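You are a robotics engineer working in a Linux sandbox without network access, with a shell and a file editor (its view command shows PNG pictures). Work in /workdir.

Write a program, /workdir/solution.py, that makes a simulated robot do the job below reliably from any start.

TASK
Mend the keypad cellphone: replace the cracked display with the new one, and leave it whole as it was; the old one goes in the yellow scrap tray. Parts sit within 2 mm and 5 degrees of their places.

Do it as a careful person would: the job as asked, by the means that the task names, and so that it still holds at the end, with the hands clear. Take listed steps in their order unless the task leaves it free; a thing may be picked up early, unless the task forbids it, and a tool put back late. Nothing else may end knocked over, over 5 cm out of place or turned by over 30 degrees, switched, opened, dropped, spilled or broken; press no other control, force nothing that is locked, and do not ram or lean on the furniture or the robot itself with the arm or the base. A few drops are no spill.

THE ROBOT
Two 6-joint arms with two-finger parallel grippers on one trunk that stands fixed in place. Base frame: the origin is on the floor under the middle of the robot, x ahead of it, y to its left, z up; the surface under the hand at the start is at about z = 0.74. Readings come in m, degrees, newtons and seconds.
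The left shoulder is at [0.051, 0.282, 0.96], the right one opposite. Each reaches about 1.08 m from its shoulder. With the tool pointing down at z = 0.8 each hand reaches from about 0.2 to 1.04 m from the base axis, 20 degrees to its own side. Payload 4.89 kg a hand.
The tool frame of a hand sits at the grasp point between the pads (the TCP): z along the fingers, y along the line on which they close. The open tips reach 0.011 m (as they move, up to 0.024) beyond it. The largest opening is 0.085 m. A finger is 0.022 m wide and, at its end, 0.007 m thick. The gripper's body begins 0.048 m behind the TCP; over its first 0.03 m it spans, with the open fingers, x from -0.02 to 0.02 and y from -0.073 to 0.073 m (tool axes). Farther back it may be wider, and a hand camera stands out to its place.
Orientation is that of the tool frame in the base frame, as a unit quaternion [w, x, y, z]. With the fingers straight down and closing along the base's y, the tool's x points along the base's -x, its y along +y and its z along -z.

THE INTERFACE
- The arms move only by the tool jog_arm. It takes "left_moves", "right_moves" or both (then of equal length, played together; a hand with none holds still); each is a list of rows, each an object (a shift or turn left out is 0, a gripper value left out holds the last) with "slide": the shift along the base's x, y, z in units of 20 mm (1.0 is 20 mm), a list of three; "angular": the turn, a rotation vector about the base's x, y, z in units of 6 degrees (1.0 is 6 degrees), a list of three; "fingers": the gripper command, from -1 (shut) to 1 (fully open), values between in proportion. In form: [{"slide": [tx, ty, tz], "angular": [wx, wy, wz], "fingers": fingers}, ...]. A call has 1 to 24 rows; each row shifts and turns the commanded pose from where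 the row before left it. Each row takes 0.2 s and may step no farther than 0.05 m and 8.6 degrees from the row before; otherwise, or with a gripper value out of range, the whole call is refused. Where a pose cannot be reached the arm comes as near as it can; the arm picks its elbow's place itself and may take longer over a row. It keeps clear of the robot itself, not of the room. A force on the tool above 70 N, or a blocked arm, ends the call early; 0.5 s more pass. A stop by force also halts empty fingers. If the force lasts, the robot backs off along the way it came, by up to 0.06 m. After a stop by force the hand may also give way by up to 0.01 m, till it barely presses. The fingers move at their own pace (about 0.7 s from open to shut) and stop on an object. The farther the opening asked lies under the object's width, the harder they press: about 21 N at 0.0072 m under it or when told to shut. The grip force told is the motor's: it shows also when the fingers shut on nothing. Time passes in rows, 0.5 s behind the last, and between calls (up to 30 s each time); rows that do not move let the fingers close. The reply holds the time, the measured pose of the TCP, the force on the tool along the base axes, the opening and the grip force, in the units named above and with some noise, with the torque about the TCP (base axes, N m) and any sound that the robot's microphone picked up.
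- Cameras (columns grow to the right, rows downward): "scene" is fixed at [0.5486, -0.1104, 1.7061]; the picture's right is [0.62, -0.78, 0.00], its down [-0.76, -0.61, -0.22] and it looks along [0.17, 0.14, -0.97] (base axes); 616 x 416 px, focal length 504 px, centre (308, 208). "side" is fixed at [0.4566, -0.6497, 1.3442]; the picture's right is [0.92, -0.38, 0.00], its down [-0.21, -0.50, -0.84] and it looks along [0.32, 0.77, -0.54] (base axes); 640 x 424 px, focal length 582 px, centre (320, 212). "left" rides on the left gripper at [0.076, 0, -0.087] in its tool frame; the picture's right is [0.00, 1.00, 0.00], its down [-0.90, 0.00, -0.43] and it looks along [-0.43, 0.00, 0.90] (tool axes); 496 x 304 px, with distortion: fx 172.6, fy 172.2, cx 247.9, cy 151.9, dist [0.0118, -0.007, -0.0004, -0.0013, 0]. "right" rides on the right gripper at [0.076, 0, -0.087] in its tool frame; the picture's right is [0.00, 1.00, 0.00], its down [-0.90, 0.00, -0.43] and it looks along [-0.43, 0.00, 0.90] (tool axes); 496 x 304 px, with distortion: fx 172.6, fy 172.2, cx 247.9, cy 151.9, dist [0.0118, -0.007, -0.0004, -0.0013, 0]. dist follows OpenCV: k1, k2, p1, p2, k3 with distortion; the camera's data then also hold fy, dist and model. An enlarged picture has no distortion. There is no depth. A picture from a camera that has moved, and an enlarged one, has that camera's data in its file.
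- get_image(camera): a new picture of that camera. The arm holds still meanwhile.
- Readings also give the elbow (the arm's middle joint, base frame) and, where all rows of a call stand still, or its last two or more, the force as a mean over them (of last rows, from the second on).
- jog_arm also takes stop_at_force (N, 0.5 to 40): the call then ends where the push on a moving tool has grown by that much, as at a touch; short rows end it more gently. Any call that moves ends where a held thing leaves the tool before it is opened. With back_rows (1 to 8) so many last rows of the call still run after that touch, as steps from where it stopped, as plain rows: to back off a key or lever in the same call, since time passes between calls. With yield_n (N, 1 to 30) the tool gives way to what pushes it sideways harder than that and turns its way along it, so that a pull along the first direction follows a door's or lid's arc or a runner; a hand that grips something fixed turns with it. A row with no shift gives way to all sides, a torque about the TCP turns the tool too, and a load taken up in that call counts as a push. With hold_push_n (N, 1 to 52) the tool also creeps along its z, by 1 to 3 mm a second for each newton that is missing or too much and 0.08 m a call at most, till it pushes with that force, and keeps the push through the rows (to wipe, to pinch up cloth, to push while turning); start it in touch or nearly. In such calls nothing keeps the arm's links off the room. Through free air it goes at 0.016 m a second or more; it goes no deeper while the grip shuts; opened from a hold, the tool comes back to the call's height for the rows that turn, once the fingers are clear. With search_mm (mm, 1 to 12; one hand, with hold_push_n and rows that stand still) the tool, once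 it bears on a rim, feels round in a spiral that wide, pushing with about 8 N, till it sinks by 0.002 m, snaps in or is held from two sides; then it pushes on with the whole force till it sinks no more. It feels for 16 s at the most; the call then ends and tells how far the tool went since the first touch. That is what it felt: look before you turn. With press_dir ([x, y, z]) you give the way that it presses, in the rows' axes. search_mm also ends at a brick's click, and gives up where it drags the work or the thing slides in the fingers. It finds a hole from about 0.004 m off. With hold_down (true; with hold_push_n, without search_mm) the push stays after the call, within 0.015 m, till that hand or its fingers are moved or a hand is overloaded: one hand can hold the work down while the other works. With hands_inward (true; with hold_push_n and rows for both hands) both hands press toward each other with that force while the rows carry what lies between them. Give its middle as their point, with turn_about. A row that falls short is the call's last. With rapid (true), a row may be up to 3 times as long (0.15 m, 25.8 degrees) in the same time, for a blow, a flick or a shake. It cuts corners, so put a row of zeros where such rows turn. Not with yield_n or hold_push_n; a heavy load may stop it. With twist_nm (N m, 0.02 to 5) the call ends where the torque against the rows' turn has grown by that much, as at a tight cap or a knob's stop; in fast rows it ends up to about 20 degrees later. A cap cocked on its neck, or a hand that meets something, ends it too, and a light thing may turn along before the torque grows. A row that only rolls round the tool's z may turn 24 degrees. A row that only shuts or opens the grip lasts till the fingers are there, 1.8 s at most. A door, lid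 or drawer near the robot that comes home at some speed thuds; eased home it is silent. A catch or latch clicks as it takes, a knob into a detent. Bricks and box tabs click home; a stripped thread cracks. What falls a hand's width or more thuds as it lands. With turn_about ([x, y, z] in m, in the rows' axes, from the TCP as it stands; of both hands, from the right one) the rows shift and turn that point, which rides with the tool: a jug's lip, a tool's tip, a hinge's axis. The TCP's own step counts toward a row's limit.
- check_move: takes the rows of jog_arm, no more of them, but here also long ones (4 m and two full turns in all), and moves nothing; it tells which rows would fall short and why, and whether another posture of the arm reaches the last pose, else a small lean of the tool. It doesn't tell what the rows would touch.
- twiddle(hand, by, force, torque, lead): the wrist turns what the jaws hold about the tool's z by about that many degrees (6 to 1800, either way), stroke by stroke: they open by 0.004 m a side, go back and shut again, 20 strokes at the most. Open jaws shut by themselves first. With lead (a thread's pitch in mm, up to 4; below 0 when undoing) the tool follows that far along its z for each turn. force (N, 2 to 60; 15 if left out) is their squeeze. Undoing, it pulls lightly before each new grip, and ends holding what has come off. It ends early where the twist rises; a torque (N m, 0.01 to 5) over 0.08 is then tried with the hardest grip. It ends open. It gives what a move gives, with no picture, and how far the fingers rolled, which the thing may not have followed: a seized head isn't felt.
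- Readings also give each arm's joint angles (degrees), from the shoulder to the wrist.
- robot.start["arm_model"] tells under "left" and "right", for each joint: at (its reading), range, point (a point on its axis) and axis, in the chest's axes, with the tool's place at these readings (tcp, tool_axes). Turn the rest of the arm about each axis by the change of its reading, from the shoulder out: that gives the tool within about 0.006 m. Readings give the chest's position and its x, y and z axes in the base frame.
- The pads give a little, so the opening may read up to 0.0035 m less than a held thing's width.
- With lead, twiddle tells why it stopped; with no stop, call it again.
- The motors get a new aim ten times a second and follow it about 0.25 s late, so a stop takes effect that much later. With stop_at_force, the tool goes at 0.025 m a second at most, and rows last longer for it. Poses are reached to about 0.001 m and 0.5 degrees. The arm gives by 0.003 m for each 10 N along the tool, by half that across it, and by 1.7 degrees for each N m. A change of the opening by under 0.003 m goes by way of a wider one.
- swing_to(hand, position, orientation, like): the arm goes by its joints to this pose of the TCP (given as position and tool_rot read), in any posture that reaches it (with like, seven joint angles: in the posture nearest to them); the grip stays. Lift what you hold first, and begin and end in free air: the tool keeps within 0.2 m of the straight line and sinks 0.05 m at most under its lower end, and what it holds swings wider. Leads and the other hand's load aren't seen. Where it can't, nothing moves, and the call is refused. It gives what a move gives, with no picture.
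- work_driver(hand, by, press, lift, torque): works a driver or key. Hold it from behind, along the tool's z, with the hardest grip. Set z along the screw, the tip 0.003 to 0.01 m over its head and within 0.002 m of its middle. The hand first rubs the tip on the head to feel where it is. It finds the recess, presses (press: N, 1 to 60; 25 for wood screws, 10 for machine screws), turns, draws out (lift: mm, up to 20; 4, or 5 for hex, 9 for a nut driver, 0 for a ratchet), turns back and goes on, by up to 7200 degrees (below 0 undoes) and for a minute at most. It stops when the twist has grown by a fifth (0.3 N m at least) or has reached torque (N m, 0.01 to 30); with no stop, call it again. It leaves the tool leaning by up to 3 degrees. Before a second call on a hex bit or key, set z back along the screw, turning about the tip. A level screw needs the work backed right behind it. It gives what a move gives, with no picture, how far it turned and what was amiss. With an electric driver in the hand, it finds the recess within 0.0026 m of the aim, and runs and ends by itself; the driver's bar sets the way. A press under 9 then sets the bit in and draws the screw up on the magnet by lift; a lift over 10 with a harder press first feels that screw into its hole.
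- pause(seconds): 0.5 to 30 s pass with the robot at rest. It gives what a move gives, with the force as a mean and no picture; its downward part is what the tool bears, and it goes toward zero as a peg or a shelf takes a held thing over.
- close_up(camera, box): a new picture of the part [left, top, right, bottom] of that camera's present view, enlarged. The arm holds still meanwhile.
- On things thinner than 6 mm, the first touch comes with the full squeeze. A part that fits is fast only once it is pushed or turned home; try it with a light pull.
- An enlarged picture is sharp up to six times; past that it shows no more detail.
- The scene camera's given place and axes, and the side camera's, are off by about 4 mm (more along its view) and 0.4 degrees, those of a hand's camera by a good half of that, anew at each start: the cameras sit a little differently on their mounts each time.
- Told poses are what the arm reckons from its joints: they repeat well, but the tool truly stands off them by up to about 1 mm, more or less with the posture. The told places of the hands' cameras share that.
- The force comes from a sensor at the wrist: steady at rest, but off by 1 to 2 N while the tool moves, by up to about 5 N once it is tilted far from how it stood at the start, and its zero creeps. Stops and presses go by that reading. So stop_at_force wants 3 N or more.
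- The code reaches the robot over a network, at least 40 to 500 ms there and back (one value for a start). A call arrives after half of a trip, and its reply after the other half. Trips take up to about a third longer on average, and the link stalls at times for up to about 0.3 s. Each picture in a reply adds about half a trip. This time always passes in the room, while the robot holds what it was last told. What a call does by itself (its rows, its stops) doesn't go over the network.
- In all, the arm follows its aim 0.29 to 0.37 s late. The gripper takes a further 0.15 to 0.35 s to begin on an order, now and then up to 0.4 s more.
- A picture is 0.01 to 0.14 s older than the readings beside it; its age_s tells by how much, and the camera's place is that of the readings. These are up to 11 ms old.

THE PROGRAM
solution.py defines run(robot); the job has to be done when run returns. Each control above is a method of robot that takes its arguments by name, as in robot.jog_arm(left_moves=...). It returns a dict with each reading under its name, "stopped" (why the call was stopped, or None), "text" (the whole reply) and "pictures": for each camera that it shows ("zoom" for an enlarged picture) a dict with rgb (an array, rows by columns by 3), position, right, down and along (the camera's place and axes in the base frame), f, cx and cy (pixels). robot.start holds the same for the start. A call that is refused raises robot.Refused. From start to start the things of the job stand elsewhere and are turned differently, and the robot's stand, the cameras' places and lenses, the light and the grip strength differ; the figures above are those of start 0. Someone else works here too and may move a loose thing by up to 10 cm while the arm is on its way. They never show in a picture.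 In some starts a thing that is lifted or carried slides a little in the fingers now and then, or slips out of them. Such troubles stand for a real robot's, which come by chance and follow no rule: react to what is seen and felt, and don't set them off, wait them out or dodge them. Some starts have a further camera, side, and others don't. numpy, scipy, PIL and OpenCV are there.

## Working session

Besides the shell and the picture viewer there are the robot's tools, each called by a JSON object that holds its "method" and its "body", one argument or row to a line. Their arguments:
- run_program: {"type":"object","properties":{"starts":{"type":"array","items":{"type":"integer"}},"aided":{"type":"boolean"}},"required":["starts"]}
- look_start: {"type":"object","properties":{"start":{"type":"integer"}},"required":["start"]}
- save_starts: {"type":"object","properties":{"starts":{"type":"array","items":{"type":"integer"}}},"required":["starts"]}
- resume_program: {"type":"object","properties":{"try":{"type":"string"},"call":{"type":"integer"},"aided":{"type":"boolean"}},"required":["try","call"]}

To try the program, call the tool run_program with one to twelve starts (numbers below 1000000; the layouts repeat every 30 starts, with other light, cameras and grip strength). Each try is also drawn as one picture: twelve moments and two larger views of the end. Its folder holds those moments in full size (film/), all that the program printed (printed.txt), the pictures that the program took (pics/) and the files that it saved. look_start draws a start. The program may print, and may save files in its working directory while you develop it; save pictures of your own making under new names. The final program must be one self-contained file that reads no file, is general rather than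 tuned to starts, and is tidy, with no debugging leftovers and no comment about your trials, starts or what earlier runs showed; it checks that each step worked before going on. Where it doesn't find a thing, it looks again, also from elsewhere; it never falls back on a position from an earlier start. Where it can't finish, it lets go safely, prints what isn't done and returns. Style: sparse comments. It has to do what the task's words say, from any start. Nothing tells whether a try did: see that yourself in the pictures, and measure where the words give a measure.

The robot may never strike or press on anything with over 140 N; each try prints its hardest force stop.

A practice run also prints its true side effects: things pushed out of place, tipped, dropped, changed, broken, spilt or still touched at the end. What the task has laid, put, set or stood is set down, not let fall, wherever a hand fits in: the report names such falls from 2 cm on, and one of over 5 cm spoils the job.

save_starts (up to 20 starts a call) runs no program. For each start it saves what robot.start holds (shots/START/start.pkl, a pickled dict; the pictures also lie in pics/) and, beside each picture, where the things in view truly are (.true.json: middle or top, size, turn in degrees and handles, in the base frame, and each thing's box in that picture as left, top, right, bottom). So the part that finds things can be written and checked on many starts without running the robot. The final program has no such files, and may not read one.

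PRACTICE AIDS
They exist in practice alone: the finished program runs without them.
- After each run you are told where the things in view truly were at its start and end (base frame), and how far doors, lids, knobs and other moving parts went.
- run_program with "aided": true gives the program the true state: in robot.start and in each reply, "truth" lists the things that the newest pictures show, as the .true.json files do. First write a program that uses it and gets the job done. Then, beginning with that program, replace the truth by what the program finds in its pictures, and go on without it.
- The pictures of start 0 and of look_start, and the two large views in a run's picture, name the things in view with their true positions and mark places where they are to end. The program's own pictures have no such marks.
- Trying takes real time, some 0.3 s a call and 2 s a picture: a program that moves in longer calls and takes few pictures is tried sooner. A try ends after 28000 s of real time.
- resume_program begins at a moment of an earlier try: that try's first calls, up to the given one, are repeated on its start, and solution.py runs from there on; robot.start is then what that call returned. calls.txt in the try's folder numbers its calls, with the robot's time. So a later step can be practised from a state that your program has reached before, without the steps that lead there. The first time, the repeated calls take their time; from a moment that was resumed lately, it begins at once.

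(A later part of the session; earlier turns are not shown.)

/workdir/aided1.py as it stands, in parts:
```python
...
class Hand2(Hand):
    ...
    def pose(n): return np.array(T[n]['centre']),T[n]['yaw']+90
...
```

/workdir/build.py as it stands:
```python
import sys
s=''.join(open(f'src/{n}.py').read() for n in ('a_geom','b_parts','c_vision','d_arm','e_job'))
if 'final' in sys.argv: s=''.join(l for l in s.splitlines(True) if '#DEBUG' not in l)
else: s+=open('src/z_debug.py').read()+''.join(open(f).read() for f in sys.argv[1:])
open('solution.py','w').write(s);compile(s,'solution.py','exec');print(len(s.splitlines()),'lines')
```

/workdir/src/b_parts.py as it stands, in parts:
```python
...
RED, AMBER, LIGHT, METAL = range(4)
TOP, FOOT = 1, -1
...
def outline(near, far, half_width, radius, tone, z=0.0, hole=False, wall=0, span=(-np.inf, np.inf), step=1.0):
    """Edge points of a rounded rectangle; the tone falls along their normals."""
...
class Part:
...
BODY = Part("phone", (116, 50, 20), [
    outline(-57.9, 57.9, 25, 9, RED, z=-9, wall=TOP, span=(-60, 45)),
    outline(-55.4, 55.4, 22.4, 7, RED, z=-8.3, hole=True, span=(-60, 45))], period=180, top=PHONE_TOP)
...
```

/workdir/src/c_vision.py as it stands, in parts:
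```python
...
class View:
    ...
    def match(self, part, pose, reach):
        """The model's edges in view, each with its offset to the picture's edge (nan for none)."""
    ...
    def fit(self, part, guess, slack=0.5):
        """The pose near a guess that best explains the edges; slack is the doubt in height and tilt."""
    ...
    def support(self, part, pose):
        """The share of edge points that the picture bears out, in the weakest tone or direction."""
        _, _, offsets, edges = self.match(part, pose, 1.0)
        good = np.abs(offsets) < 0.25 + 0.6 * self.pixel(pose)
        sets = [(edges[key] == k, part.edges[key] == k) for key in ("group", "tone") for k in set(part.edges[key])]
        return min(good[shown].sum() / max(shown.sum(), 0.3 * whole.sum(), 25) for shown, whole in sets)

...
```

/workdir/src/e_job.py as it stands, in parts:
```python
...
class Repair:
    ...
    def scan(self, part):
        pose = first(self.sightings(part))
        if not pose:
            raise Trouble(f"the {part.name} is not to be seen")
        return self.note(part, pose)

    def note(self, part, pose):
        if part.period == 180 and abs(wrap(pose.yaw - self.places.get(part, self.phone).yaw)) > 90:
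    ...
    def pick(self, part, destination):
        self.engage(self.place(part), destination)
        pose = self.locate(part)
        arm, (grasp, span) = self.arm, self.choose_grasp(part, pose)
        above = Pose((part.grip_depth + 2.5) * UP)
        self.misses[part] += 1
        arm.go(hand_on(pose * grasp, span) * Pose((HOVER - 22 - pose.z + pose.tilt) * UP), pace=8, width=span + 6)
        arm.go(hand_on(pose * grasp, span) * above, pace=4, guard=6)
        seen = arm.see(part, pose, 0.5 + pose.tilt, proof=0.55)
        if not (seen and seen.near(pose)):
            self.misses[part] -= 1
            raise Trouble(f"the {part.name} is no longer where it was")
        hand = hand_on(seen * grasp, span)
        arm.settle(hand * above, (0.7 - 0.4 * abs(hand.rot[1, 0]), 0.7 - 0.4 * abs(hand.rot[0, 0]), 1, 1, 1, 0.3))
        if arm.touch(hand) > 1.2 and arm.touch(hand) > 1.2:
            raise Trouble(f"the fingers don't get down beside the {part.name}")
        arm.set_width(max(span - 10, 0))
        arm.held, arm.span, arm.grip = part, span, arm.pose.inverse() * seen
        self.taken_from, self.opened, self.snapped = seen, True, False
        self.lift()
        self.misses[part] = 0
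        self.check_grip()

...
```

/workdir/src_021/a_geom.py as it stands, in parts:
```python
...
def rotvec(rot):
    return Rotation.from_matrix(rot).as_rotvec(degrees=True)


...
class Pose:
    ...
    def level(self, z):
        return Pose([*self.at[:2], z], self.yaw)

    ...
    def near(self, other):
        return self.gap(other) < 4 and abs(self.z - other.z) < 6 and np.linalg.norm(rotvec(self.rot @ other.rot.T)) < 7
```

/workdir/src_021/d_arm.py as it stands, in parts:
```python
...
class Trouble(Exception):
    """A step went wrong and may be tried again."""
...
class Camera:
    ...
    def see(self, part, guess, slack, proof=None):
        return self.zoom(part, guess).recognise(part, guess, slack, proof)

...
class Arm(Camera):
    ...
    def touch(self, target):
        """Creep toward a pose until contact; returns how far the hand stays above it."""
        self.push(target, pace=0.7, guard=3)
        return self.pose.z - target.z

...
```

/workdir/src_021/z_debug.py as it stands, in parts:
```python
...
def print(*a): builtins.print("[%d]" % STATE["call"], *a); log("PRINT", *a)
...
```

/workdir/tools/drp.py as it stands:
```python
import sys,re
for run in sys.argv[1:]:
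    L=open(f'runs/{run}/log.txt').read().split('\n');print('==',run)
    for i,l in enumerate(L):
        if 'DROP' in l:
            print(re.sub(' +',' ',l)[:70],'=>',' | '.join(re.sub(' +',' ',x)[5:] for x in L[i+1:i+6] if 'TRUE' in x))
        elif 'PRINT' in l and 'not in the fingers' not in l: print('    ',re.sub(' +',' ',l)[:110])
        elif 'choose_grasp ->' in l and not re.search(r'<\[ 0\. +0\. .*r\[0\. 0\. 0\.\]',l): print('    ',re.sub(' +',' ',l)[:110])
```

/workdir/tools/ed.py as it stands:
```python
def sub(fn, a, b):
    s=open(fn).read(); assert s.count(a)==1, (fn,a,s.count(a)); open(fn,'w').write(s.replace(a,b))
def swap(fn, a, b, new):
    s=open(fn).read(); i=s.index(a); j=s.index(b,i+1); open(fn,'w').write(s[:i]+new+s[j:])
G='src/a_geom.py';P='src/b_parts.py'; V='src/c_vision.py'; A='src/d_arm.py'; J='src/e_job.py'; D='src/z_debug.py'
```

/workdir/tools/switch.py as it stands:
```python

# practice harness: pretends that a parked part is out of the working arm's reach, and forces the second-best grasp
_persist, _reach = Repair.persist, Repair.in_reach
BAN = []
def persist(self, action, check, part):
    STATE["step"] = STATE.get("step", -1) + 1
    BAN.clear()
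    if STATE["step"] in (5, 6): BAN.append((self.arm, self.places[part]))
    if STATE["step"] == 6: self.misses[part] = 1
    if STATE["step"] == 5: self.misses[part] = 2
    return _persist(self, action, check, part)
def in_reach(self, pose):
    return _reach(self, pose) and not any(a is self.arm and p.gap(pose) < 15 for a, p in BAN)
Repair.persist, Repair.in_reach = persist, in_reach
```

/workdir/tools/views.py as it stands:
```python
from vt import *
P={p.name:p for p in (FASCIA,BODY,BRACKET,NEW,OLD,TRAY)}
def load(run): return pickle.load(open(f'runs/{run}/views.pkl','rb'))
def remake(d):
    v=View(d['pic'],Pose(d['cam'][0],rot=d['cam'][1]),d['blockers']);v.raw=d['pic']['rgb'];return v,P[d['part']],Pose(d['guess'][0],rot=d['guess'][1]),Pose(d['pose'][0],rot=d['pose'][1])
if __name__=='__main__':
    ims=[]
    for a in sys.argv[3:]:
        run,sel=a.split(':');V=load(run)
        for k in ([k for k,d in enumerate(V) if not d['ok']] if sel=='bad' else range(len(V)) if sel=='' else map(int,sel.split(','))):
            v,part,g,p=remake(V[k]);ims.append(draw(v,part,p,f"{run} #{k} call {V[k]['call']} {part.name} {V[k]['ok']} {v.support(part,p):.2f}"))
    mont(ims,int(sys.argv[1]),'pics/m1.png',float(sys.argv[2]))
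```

View /workdir/pics/m1.png

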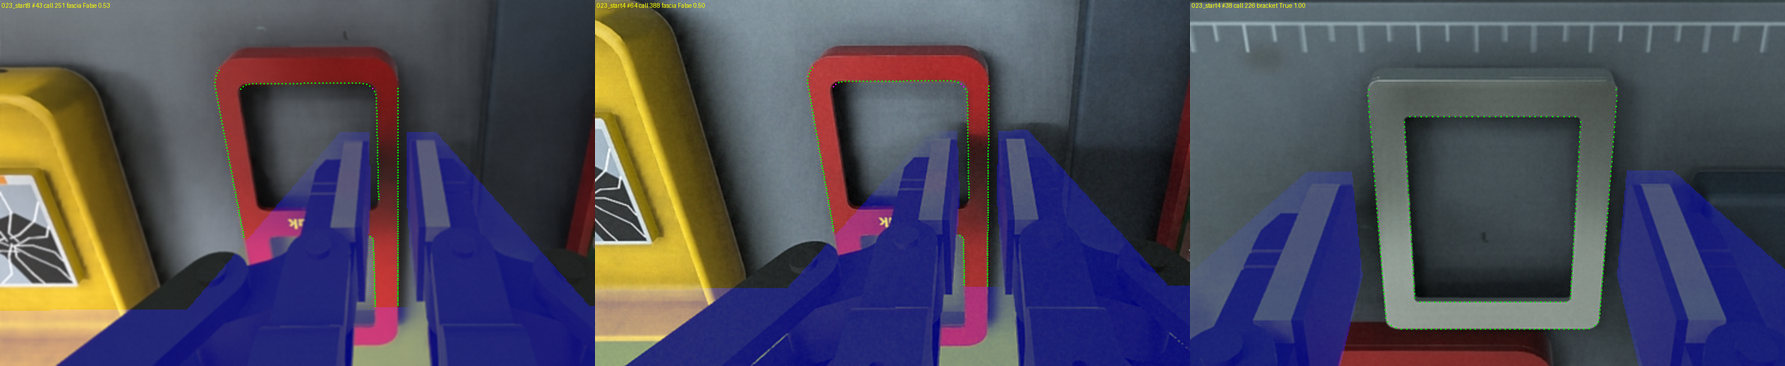

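```bash
cd /workdir && cat > tools/t4.py <<'E'
from views import *
import glob
S=[]
for f in sorted(glob.glob('runs/022*/views.pkl')):
    V=load(f.split('/')[1]);S+=[remake(d) for d in V if d['part']=='phone'][:2]
O=outline(-57.9, 57.9, 25, 9, RED, z=-9, wall=TOP, span=(-60, 45));I=outline(-55.4, 55.4, 22.4, 7, RED, z=-8.3, hole=True, span=(-60, 45))
for n,m in dict(both=[O,I],outer=[O],inner=[I]).items():
    m=Part('p',(116,50,20),m);R=[]
    for v,part,g,p in S:
        q=v.fit(m,p.level(36),20);R.append([*(q.at-p.level(36).at),*rotvec(q.rot)[:2],v.support(m,q)])
    print(n,np.mean(R,0),np.std(R,0))
R=[]
for v,part,g,p in S:
    P_,A_,o,e=v.match(BODY,p.level(36),1.0);o=o*np.sign(np.sum(A_*e['normal'],1))
    R.append([np.nanmedian(o[(e['wall']==w)&(e['group']==0)&(abs(e['point'][:,0]-x)<15)]) for w in(1,0) for x in(-35,0,30)])
print(np.mean(R,0),np.std(R,0))
E
python3 tools/t4.py; grep -h "view .* phone" runs/023_start4/log.txt runs/023_start8/log.txt| sed 's/  */ /g'; ls runs/023_start4/pics | sed -n 1,200p | tr '\n' ' ' | cut -c1-100
```

```text
both [ 0.   -0.01  0.74  0.06  0.01  1.  ] [0.03 0.04 0.22 0.2  0.28 0.  ]
outer [-0.03  0.12  0.67 -0.48 -0.05  1.  ] [0.04 0.11 0.17 0.46 0.12 0.  ]
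inner [ 0.04  0.01  0.86 -0.06  0.06  1.  ] [0.1  0.08 0.41 0.36 0.63 0.  ]
[ 0.1   0.1   0.13 -0.11 -0.15 -0.15] [0.04 0.03 0.03 0.05 0.09 0.12]
 60 view 8 phone OK support 1.00 <[605.39 75.07 36.7 ] r[-0.02 0.12 -0.04]>
 93 view 14 phone OK support 1.00 <[605.1 74.96 36.66] r[-0.02 0.2 -0.02]>
 147 view 27 phone OK support 1.00 <[605.43 75.05 36.45] r[ 0.01 0.24 -0.03]>
 155 view 29 phone OK support 1.00 <[605.41 75.11 36.38] r[-0.02 0.27 -0.04]>
 173 view 32 phone OK support 1.00 <[606.9 75.39 34.5 ] r[0.15 0.25 0.11]>
 357 view 59 phone OK support 1.00 <[605.46 75.56 35.76] r[-0.02 0.16 -0.07]>
 376 view 62 phone OK support 1.00 <[605.17 75.34 36.76] r[-0.11 0.14 -0.06]>
 57 view 7 phone OK support 1.00 <[705.51 -25.33 37.04] r[ 0.02 0.01 -0.31]>
 89 view 13 phone OK support 1.00 <[705.71 -25.31 36.7 ] r[ 0.01 0.38 -0.34]>
 146 view 27 phone OK support 1.00 <[705.72 -25.36 36.32] r[ 0. 0.45 -0.35]>
 163 view 30 phone OK support 1.00 <[702.58 -25.74 37.87] r[-0.22 0.35 0.18]>
 222 view 38 phone OK support 1.00 <[705.1 -24.86 35.82] r[ 0.01 0.33 -0.06]>
 239 view 41 phone OK support 1.00 <[705.71 -25.06 36.82] r[-0.03 0.01 -0.35]>
000_left.json 000_left.png 000_right.json 000_right.png 000_scene.json 000_scene.png 000_side.json 0
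```

```bash
cd /workdir && cat > tools/e4.py <<'E'
from ed import *
sub(P,"RED, z=-8.3, hole","RED, z=-7.5, hole");sub(P,"RED, z=-9, wall","RED, z=-8.3, wall")
sub(J,"seen = arm.see(part, pose, 0.5 + pose.tilt, proof=0.55)","seen = arm.see(part, pose, 0.5 + pose.tilt, proof=0.4)")
sub(J,"            self.misses[part] -= 1\n","")
sub(J,'''            raise Trouble(f"the {part.name} is not to be seen")
''','''            raise Trouble(f"the {part.name} is not to be seen")
        if not pose.near(self.places.get(part, pose)):
            self.misses[part] = 0
''')
sub(J,"if arm.touch(hand) > 1.2 and arm.touch(hand) > 1.2:","if arm.touch(hand) > 1.2 and arm.touch(hand) > 0.45 * part.grip_depth:")
E
python3 tools/e4.py && python3 build.py tools/switch.py
```

```text
950 lines
```

{"method": "run_program", "body": {
  "starts": [4,8],
  "aided": true
}}

```text
start 4: the program ran to its end; ended at 410 s after 313 calls; force stops 0; side effects: none; picture: runs/024_start4/film.png
truly, at the start (base frame, m): keypad middle [0.576, 0.075, 0.778], turned -90.0 degrees; new display middle [0.57, 0.195, 0.756], turned -90.0 degrees; display bracket middle [0.631, 0.075, 0.777], turned -90.0 degrees; phone fascia middle [0.605, 0.075, 0.777], turned -90.0 degrees; cracked display middle [0.631, 0.075, 0.776], turned -90.0 degrees; scrap top [0.605, -0.128, 0.75], turned -90.0 degrees; pink polishing cloth middle [0.59, -0.344, 0.758], its own corners [[0.593, -0.424, 0.741], [0.53, -0.33, 0.741], [0.559, -0.233, 0.752], [0.635, -0.397, 0.741]], 38% lying open; purple lens cloth middle [0.793, -0.41, 0.754], its own corners [[0.819, -0.376, 0.741], [0.78, -0.296, 0.741], [0.655, -0.399, 0.757], [0.773, -0.461, 0.741]], 44% lying open; yellow scrap tray middle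 [0.605, -0.128, 0.757], turned -90.0 degrees; yellow screen cloth middle [0.584, 0.521, 0.76], its own corners [[0.621, 0.514, 0.741], [0.571, 0.603, 0.741], [0.541, 0.46, 0.745], [0.592, 0.403, 0.742]], 22% lying open; orange dusting cloth middle [0.829, 0.515, 0.757], its own corners [[0.801, 0.442, 0.752], [0.756, 0.506, 0.741], [0.793, 0.639, 0.744], [0.948, 0.529, 0.741]], 37% lying open; display change leaflet middle [0.882, 0.115, 0.873], turned -91.0 degrees; clamped keypad phone middle [0.612, 0.075, 0.761], turned -90.0 degrees
truly, at the end (base frame, m): keypad middle [0.576, 0.075, 0.778], turned -90.0 degrees; new display middle [0.631, 0.075, 0.776], turned -90.0 degrees; display bracket middle [0.631, 0.075, 0.777], turned -90.0 degrees; phone fascia middle [0.605, 0.075, 0.777], turned -90.0 degrees; cracked display middle [0.607, -0.128, 0.752], turned -90.0 degrees; scrap top [0.605, -0.128, 0.75], turned -90.0 degrees; clamped keypad phone middle [0.612, 0.075, 0.761], turned -90.0 degrees; grey repair mat middle [0.615, 0.075, 0.747], turned -90.0 degrees; yellow scrap tray middle [0.605, -0.128, 0.757], turned -90.0 degrees; display change leaflet middle [0.882, 0.115, 0.873], turned -91.0 degrees; pink polishing cloth middle [0.59, -0.344, 0.758], its own corners [[0.593, -0.424, 0.741], [0.53, -0.33, 0.741], [0.559, -0.233, 0.752], [0.635, -0.397, 0.741]], 38% lying open
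[313] The phone is mended.

start 8: the program ran to its end; ended at 441 s after 305 calls; force stops 0; side effects: none; picture: runs/024_start8/film.png
truly, at the start (base frame, m): keypad middle [0.677, -0.025, 0.778], turned -90.0 degrees; new display middle [0.67, 0.095, 0.756], turned -90.0 degrees; display bracket middle [0.731, -0.025, 0.777], turned -90.0 degrees; phone fascia middle [0.705, -0.025, 0.777], turned -90.0 degrees; cracked display middle [0.731, -0.025, 0.776], turned -90.0 degrees; scrap top [0.705, -0.228, 0.75], turned -90.0 degrees; yellow scrap tray middle [0.705, -0.228, 0.757], turned -90.0 degrees; yellow screen cloth middle [0.684, 0.421, 0.76], its own corners [[0.722, 0.414, 0.741], [0.672, 0.503, 0.741], [0.642, 0.36, 0.745], [0.692, 0.303, 0.742]], 22% lying open; pink polishing cloth middle [0.69, -0.444, 0.758], its own corners [[0.693, -0.525, 0.741], [0.629, -0.431, 0.741], [0.658, -0.333, 0.752], [0.735, -0.497, 0.741]], 38% lying open; clamped keypad phone middle [0.713, -0.025, 0.761], turned -90.0 degrees; grey repair mat middle [0.715, -0.025, 0.747], turned -90.0 degrees
truly, at the end (base frame, m): keypad middle [0.676, -0.025, 0.778], turned -90.0 degrees; new display middle [0.731, -0.025, 0.776], turned -90.0 degrees; display bracket middle [0.731, -0.025, 0.777], turned -90.0 degrees; phone fascia middle [0.705, -0.025, 0.777], turned -90.0 degrees; cracked display middle [0.708, -0.228, 0.752], turned -90.0 degrees; scrap top [0.705, -0.228, 0.75], turned -90.0 degrees; clamped keypad phone middle [0.712, -0.025, 0.761], turned -90.0 degrees; grey repair mat middle [0.715, -0.025, 0.747], turned -90.0 degrees; yellow scrap tray middle [0.705, -0.228, 0.757], turned -90.0 degrees; display change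 leaflet middle [0.969, 0.08, 0.873], turned -91.0 degrees; yellow screen cloth middle [0.684, 0.421, 0.76], its own corners [[0.722, 0.414, 0.741], [0.672, 0.503, 0.741], [0.642, 0.36, 0.745], [0.692, 0.303, 0.742]], 22% lying open
[78] Trouble: the bracket is not in the fingers.
[305] The phone is mended.
```

View /workdir/runs/024_start4/film.png

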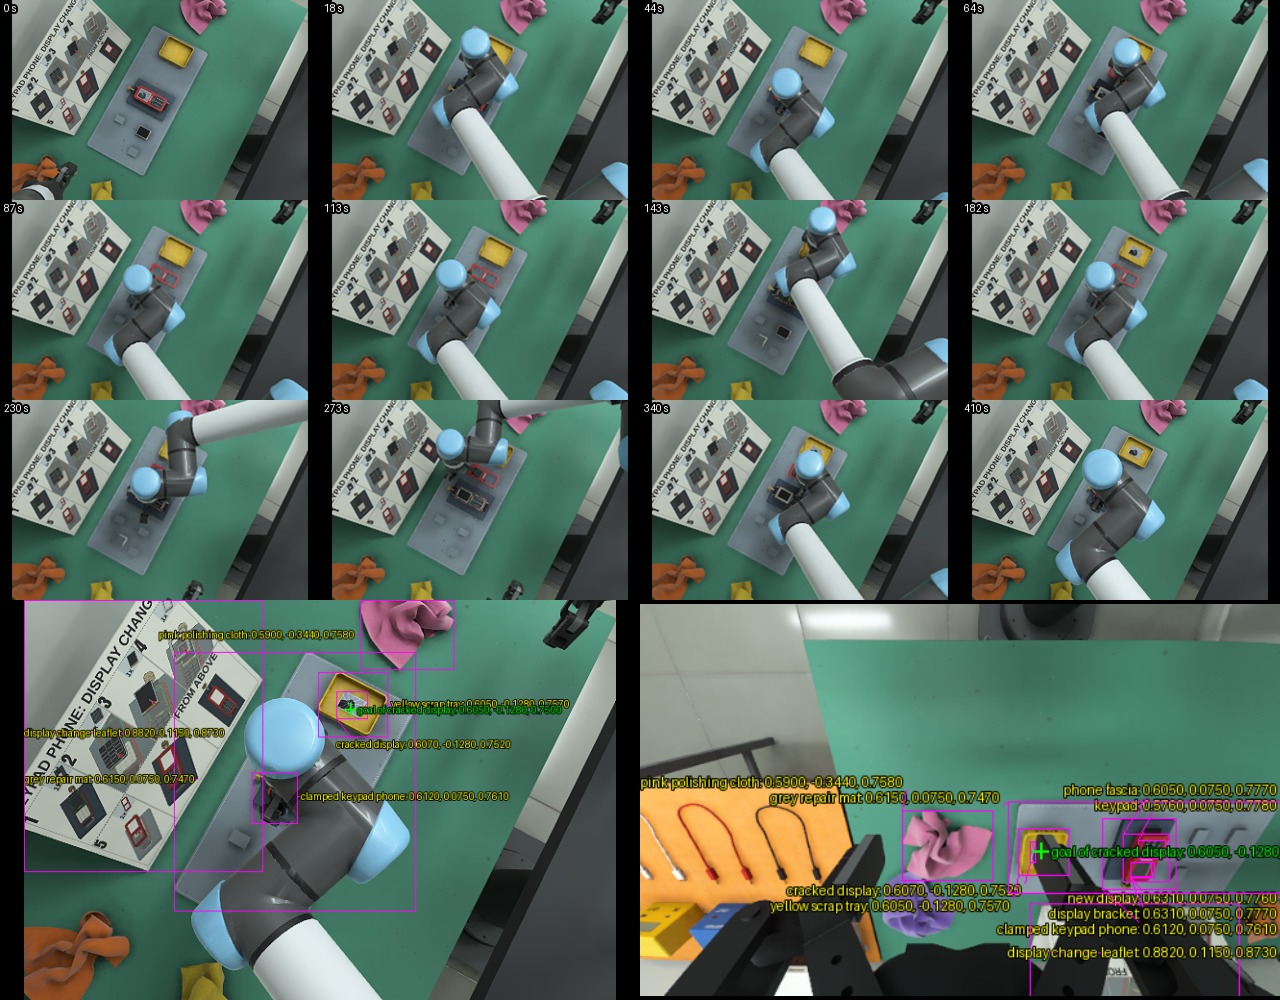

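```bash
cd /workdir && python3 tools/drp.py 024_start4 024_start8; awk '$1>=72 && $1<=82' runs/024_start8/log.txt | sed 's/  */ /g' | cut -c1-260
```

```text
== 024_start4
      164 choose_grasp -> (<[ 0. 18.5 -4.6] r[0. 0. 0.]>, 6)
      198 choose_grasp -> (<[ 0. 18.5 -4.6] r[0. 0. 0.]>, 6)
      245 choose_grasp -> (<[-25. 22. -6.5] r[0. 0. 0.]>, 6)
      261 choose_grasp -> (<[-25. 22. -6.5] r[0. 0. 0.]>, 6)
      313 PRINT The phone is mended.
== 024_start8
      160 choose_grasp -> (<[ 0. 18.5 -4.6] r[0. 0. 0.]>, 6)
      194 choose_grasp -> (<[ 0. 18.5 -4.6] r[0. 0. 0.]>, 6)
      237 choose_grasp -> (<[-25. 22. -6.5] r[0. 0. 0.]>, 6)
      253 choose_grasp -> (<[-25. 22. -6.5] r[0. 0. 0.]>, 6)
      305 PRINT The phone is mended.
 72 . r 93.4 [731.9 -25.7 796.2] [-0.11 0. -0.34] f [-1.3, -0.2, 0.4] w 0.0492 0.1
 73 . r 95.1 [731.9 -25.7 796.2] [-0.11 0. -0.34] f [-1.3, -0.2, 0.1] w 0.0428 21.2
 74 . r 97.5 [732.3 -25.4 802.7] [-0.11 0. -0.34] f [-1.2, -0.7, -0.8] w 0.0428 20.7
 74 TRUE display bracket [0.731, -0.025, 0.783] 0.0 0
 75 . r 98.7 [732.3 -25.2 803.8] [-0.11 0. -0.34] f [-0.9, 0.0, -0.4] w 0.0428 20.7
 75 TRUE display bracket [0.731, -0.025, 0.784] 0.0 0
 75 check_grip
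 76 view 10 bracket OK support 0.96 <[732.38 -25.08 40.21] r[ 0.05 -0.11 -0.32]>
 76 grip <[ 0.08 0.16 -17.74] r[ 0.17 -0.11 0.02]>
 76 grip <[ 0.08 0.16 -17.74] r[ 0.17 -0.11 0.02]>
 76 lay <[740.36 160.58 5.2 ] r[ 0. 0. -0.26]>
 77 . r 101.1 [732.6 24.4 804.8] [-0.11 0.11 -0.34] f [-1.9, 0.4, 0.0] w 0.0428 20.9
 77 TRUE display bracket [0.732, 0.025, 0.785] 0.0 0
 78 . r 104.3 [739.4 149.4 805. ] [-0.11 0.11 -0.23] f [-1.5, 0.7, -0.5] w 0.0332 0.1 stopped in row 13 (right hand): the held thing left the tool; the commanded pose is now the measured one
 78 TRUE display bracket [0.738, 0.137, 0.749] -6.0 0
 78 PRINT Trouble: the bracket is not in the fingers.
 78 let_go
 79 . r 105.7 [739.5 148.7 818. ] [-0.11 0.11 -0.34] f [-0.8, -0.8, -1.4] w 0.0332 0.1
 79 is_aside bracket
 79 locate bracket
 81 . r 107.8 [739.4 148.6 817.9] [-0.11 0.11 -0.34] f [-0.9, -0.6, -1.4] w 0.0848 0.0
 82 view 11 bracket NO support 0.16 <[742.26 145.88 0.69] r[ 0.24 -2.91 -6.36]>
 82 scan bracket
```

```bash
cd /workdir && python3 build.py
```

```text
936 lines
```

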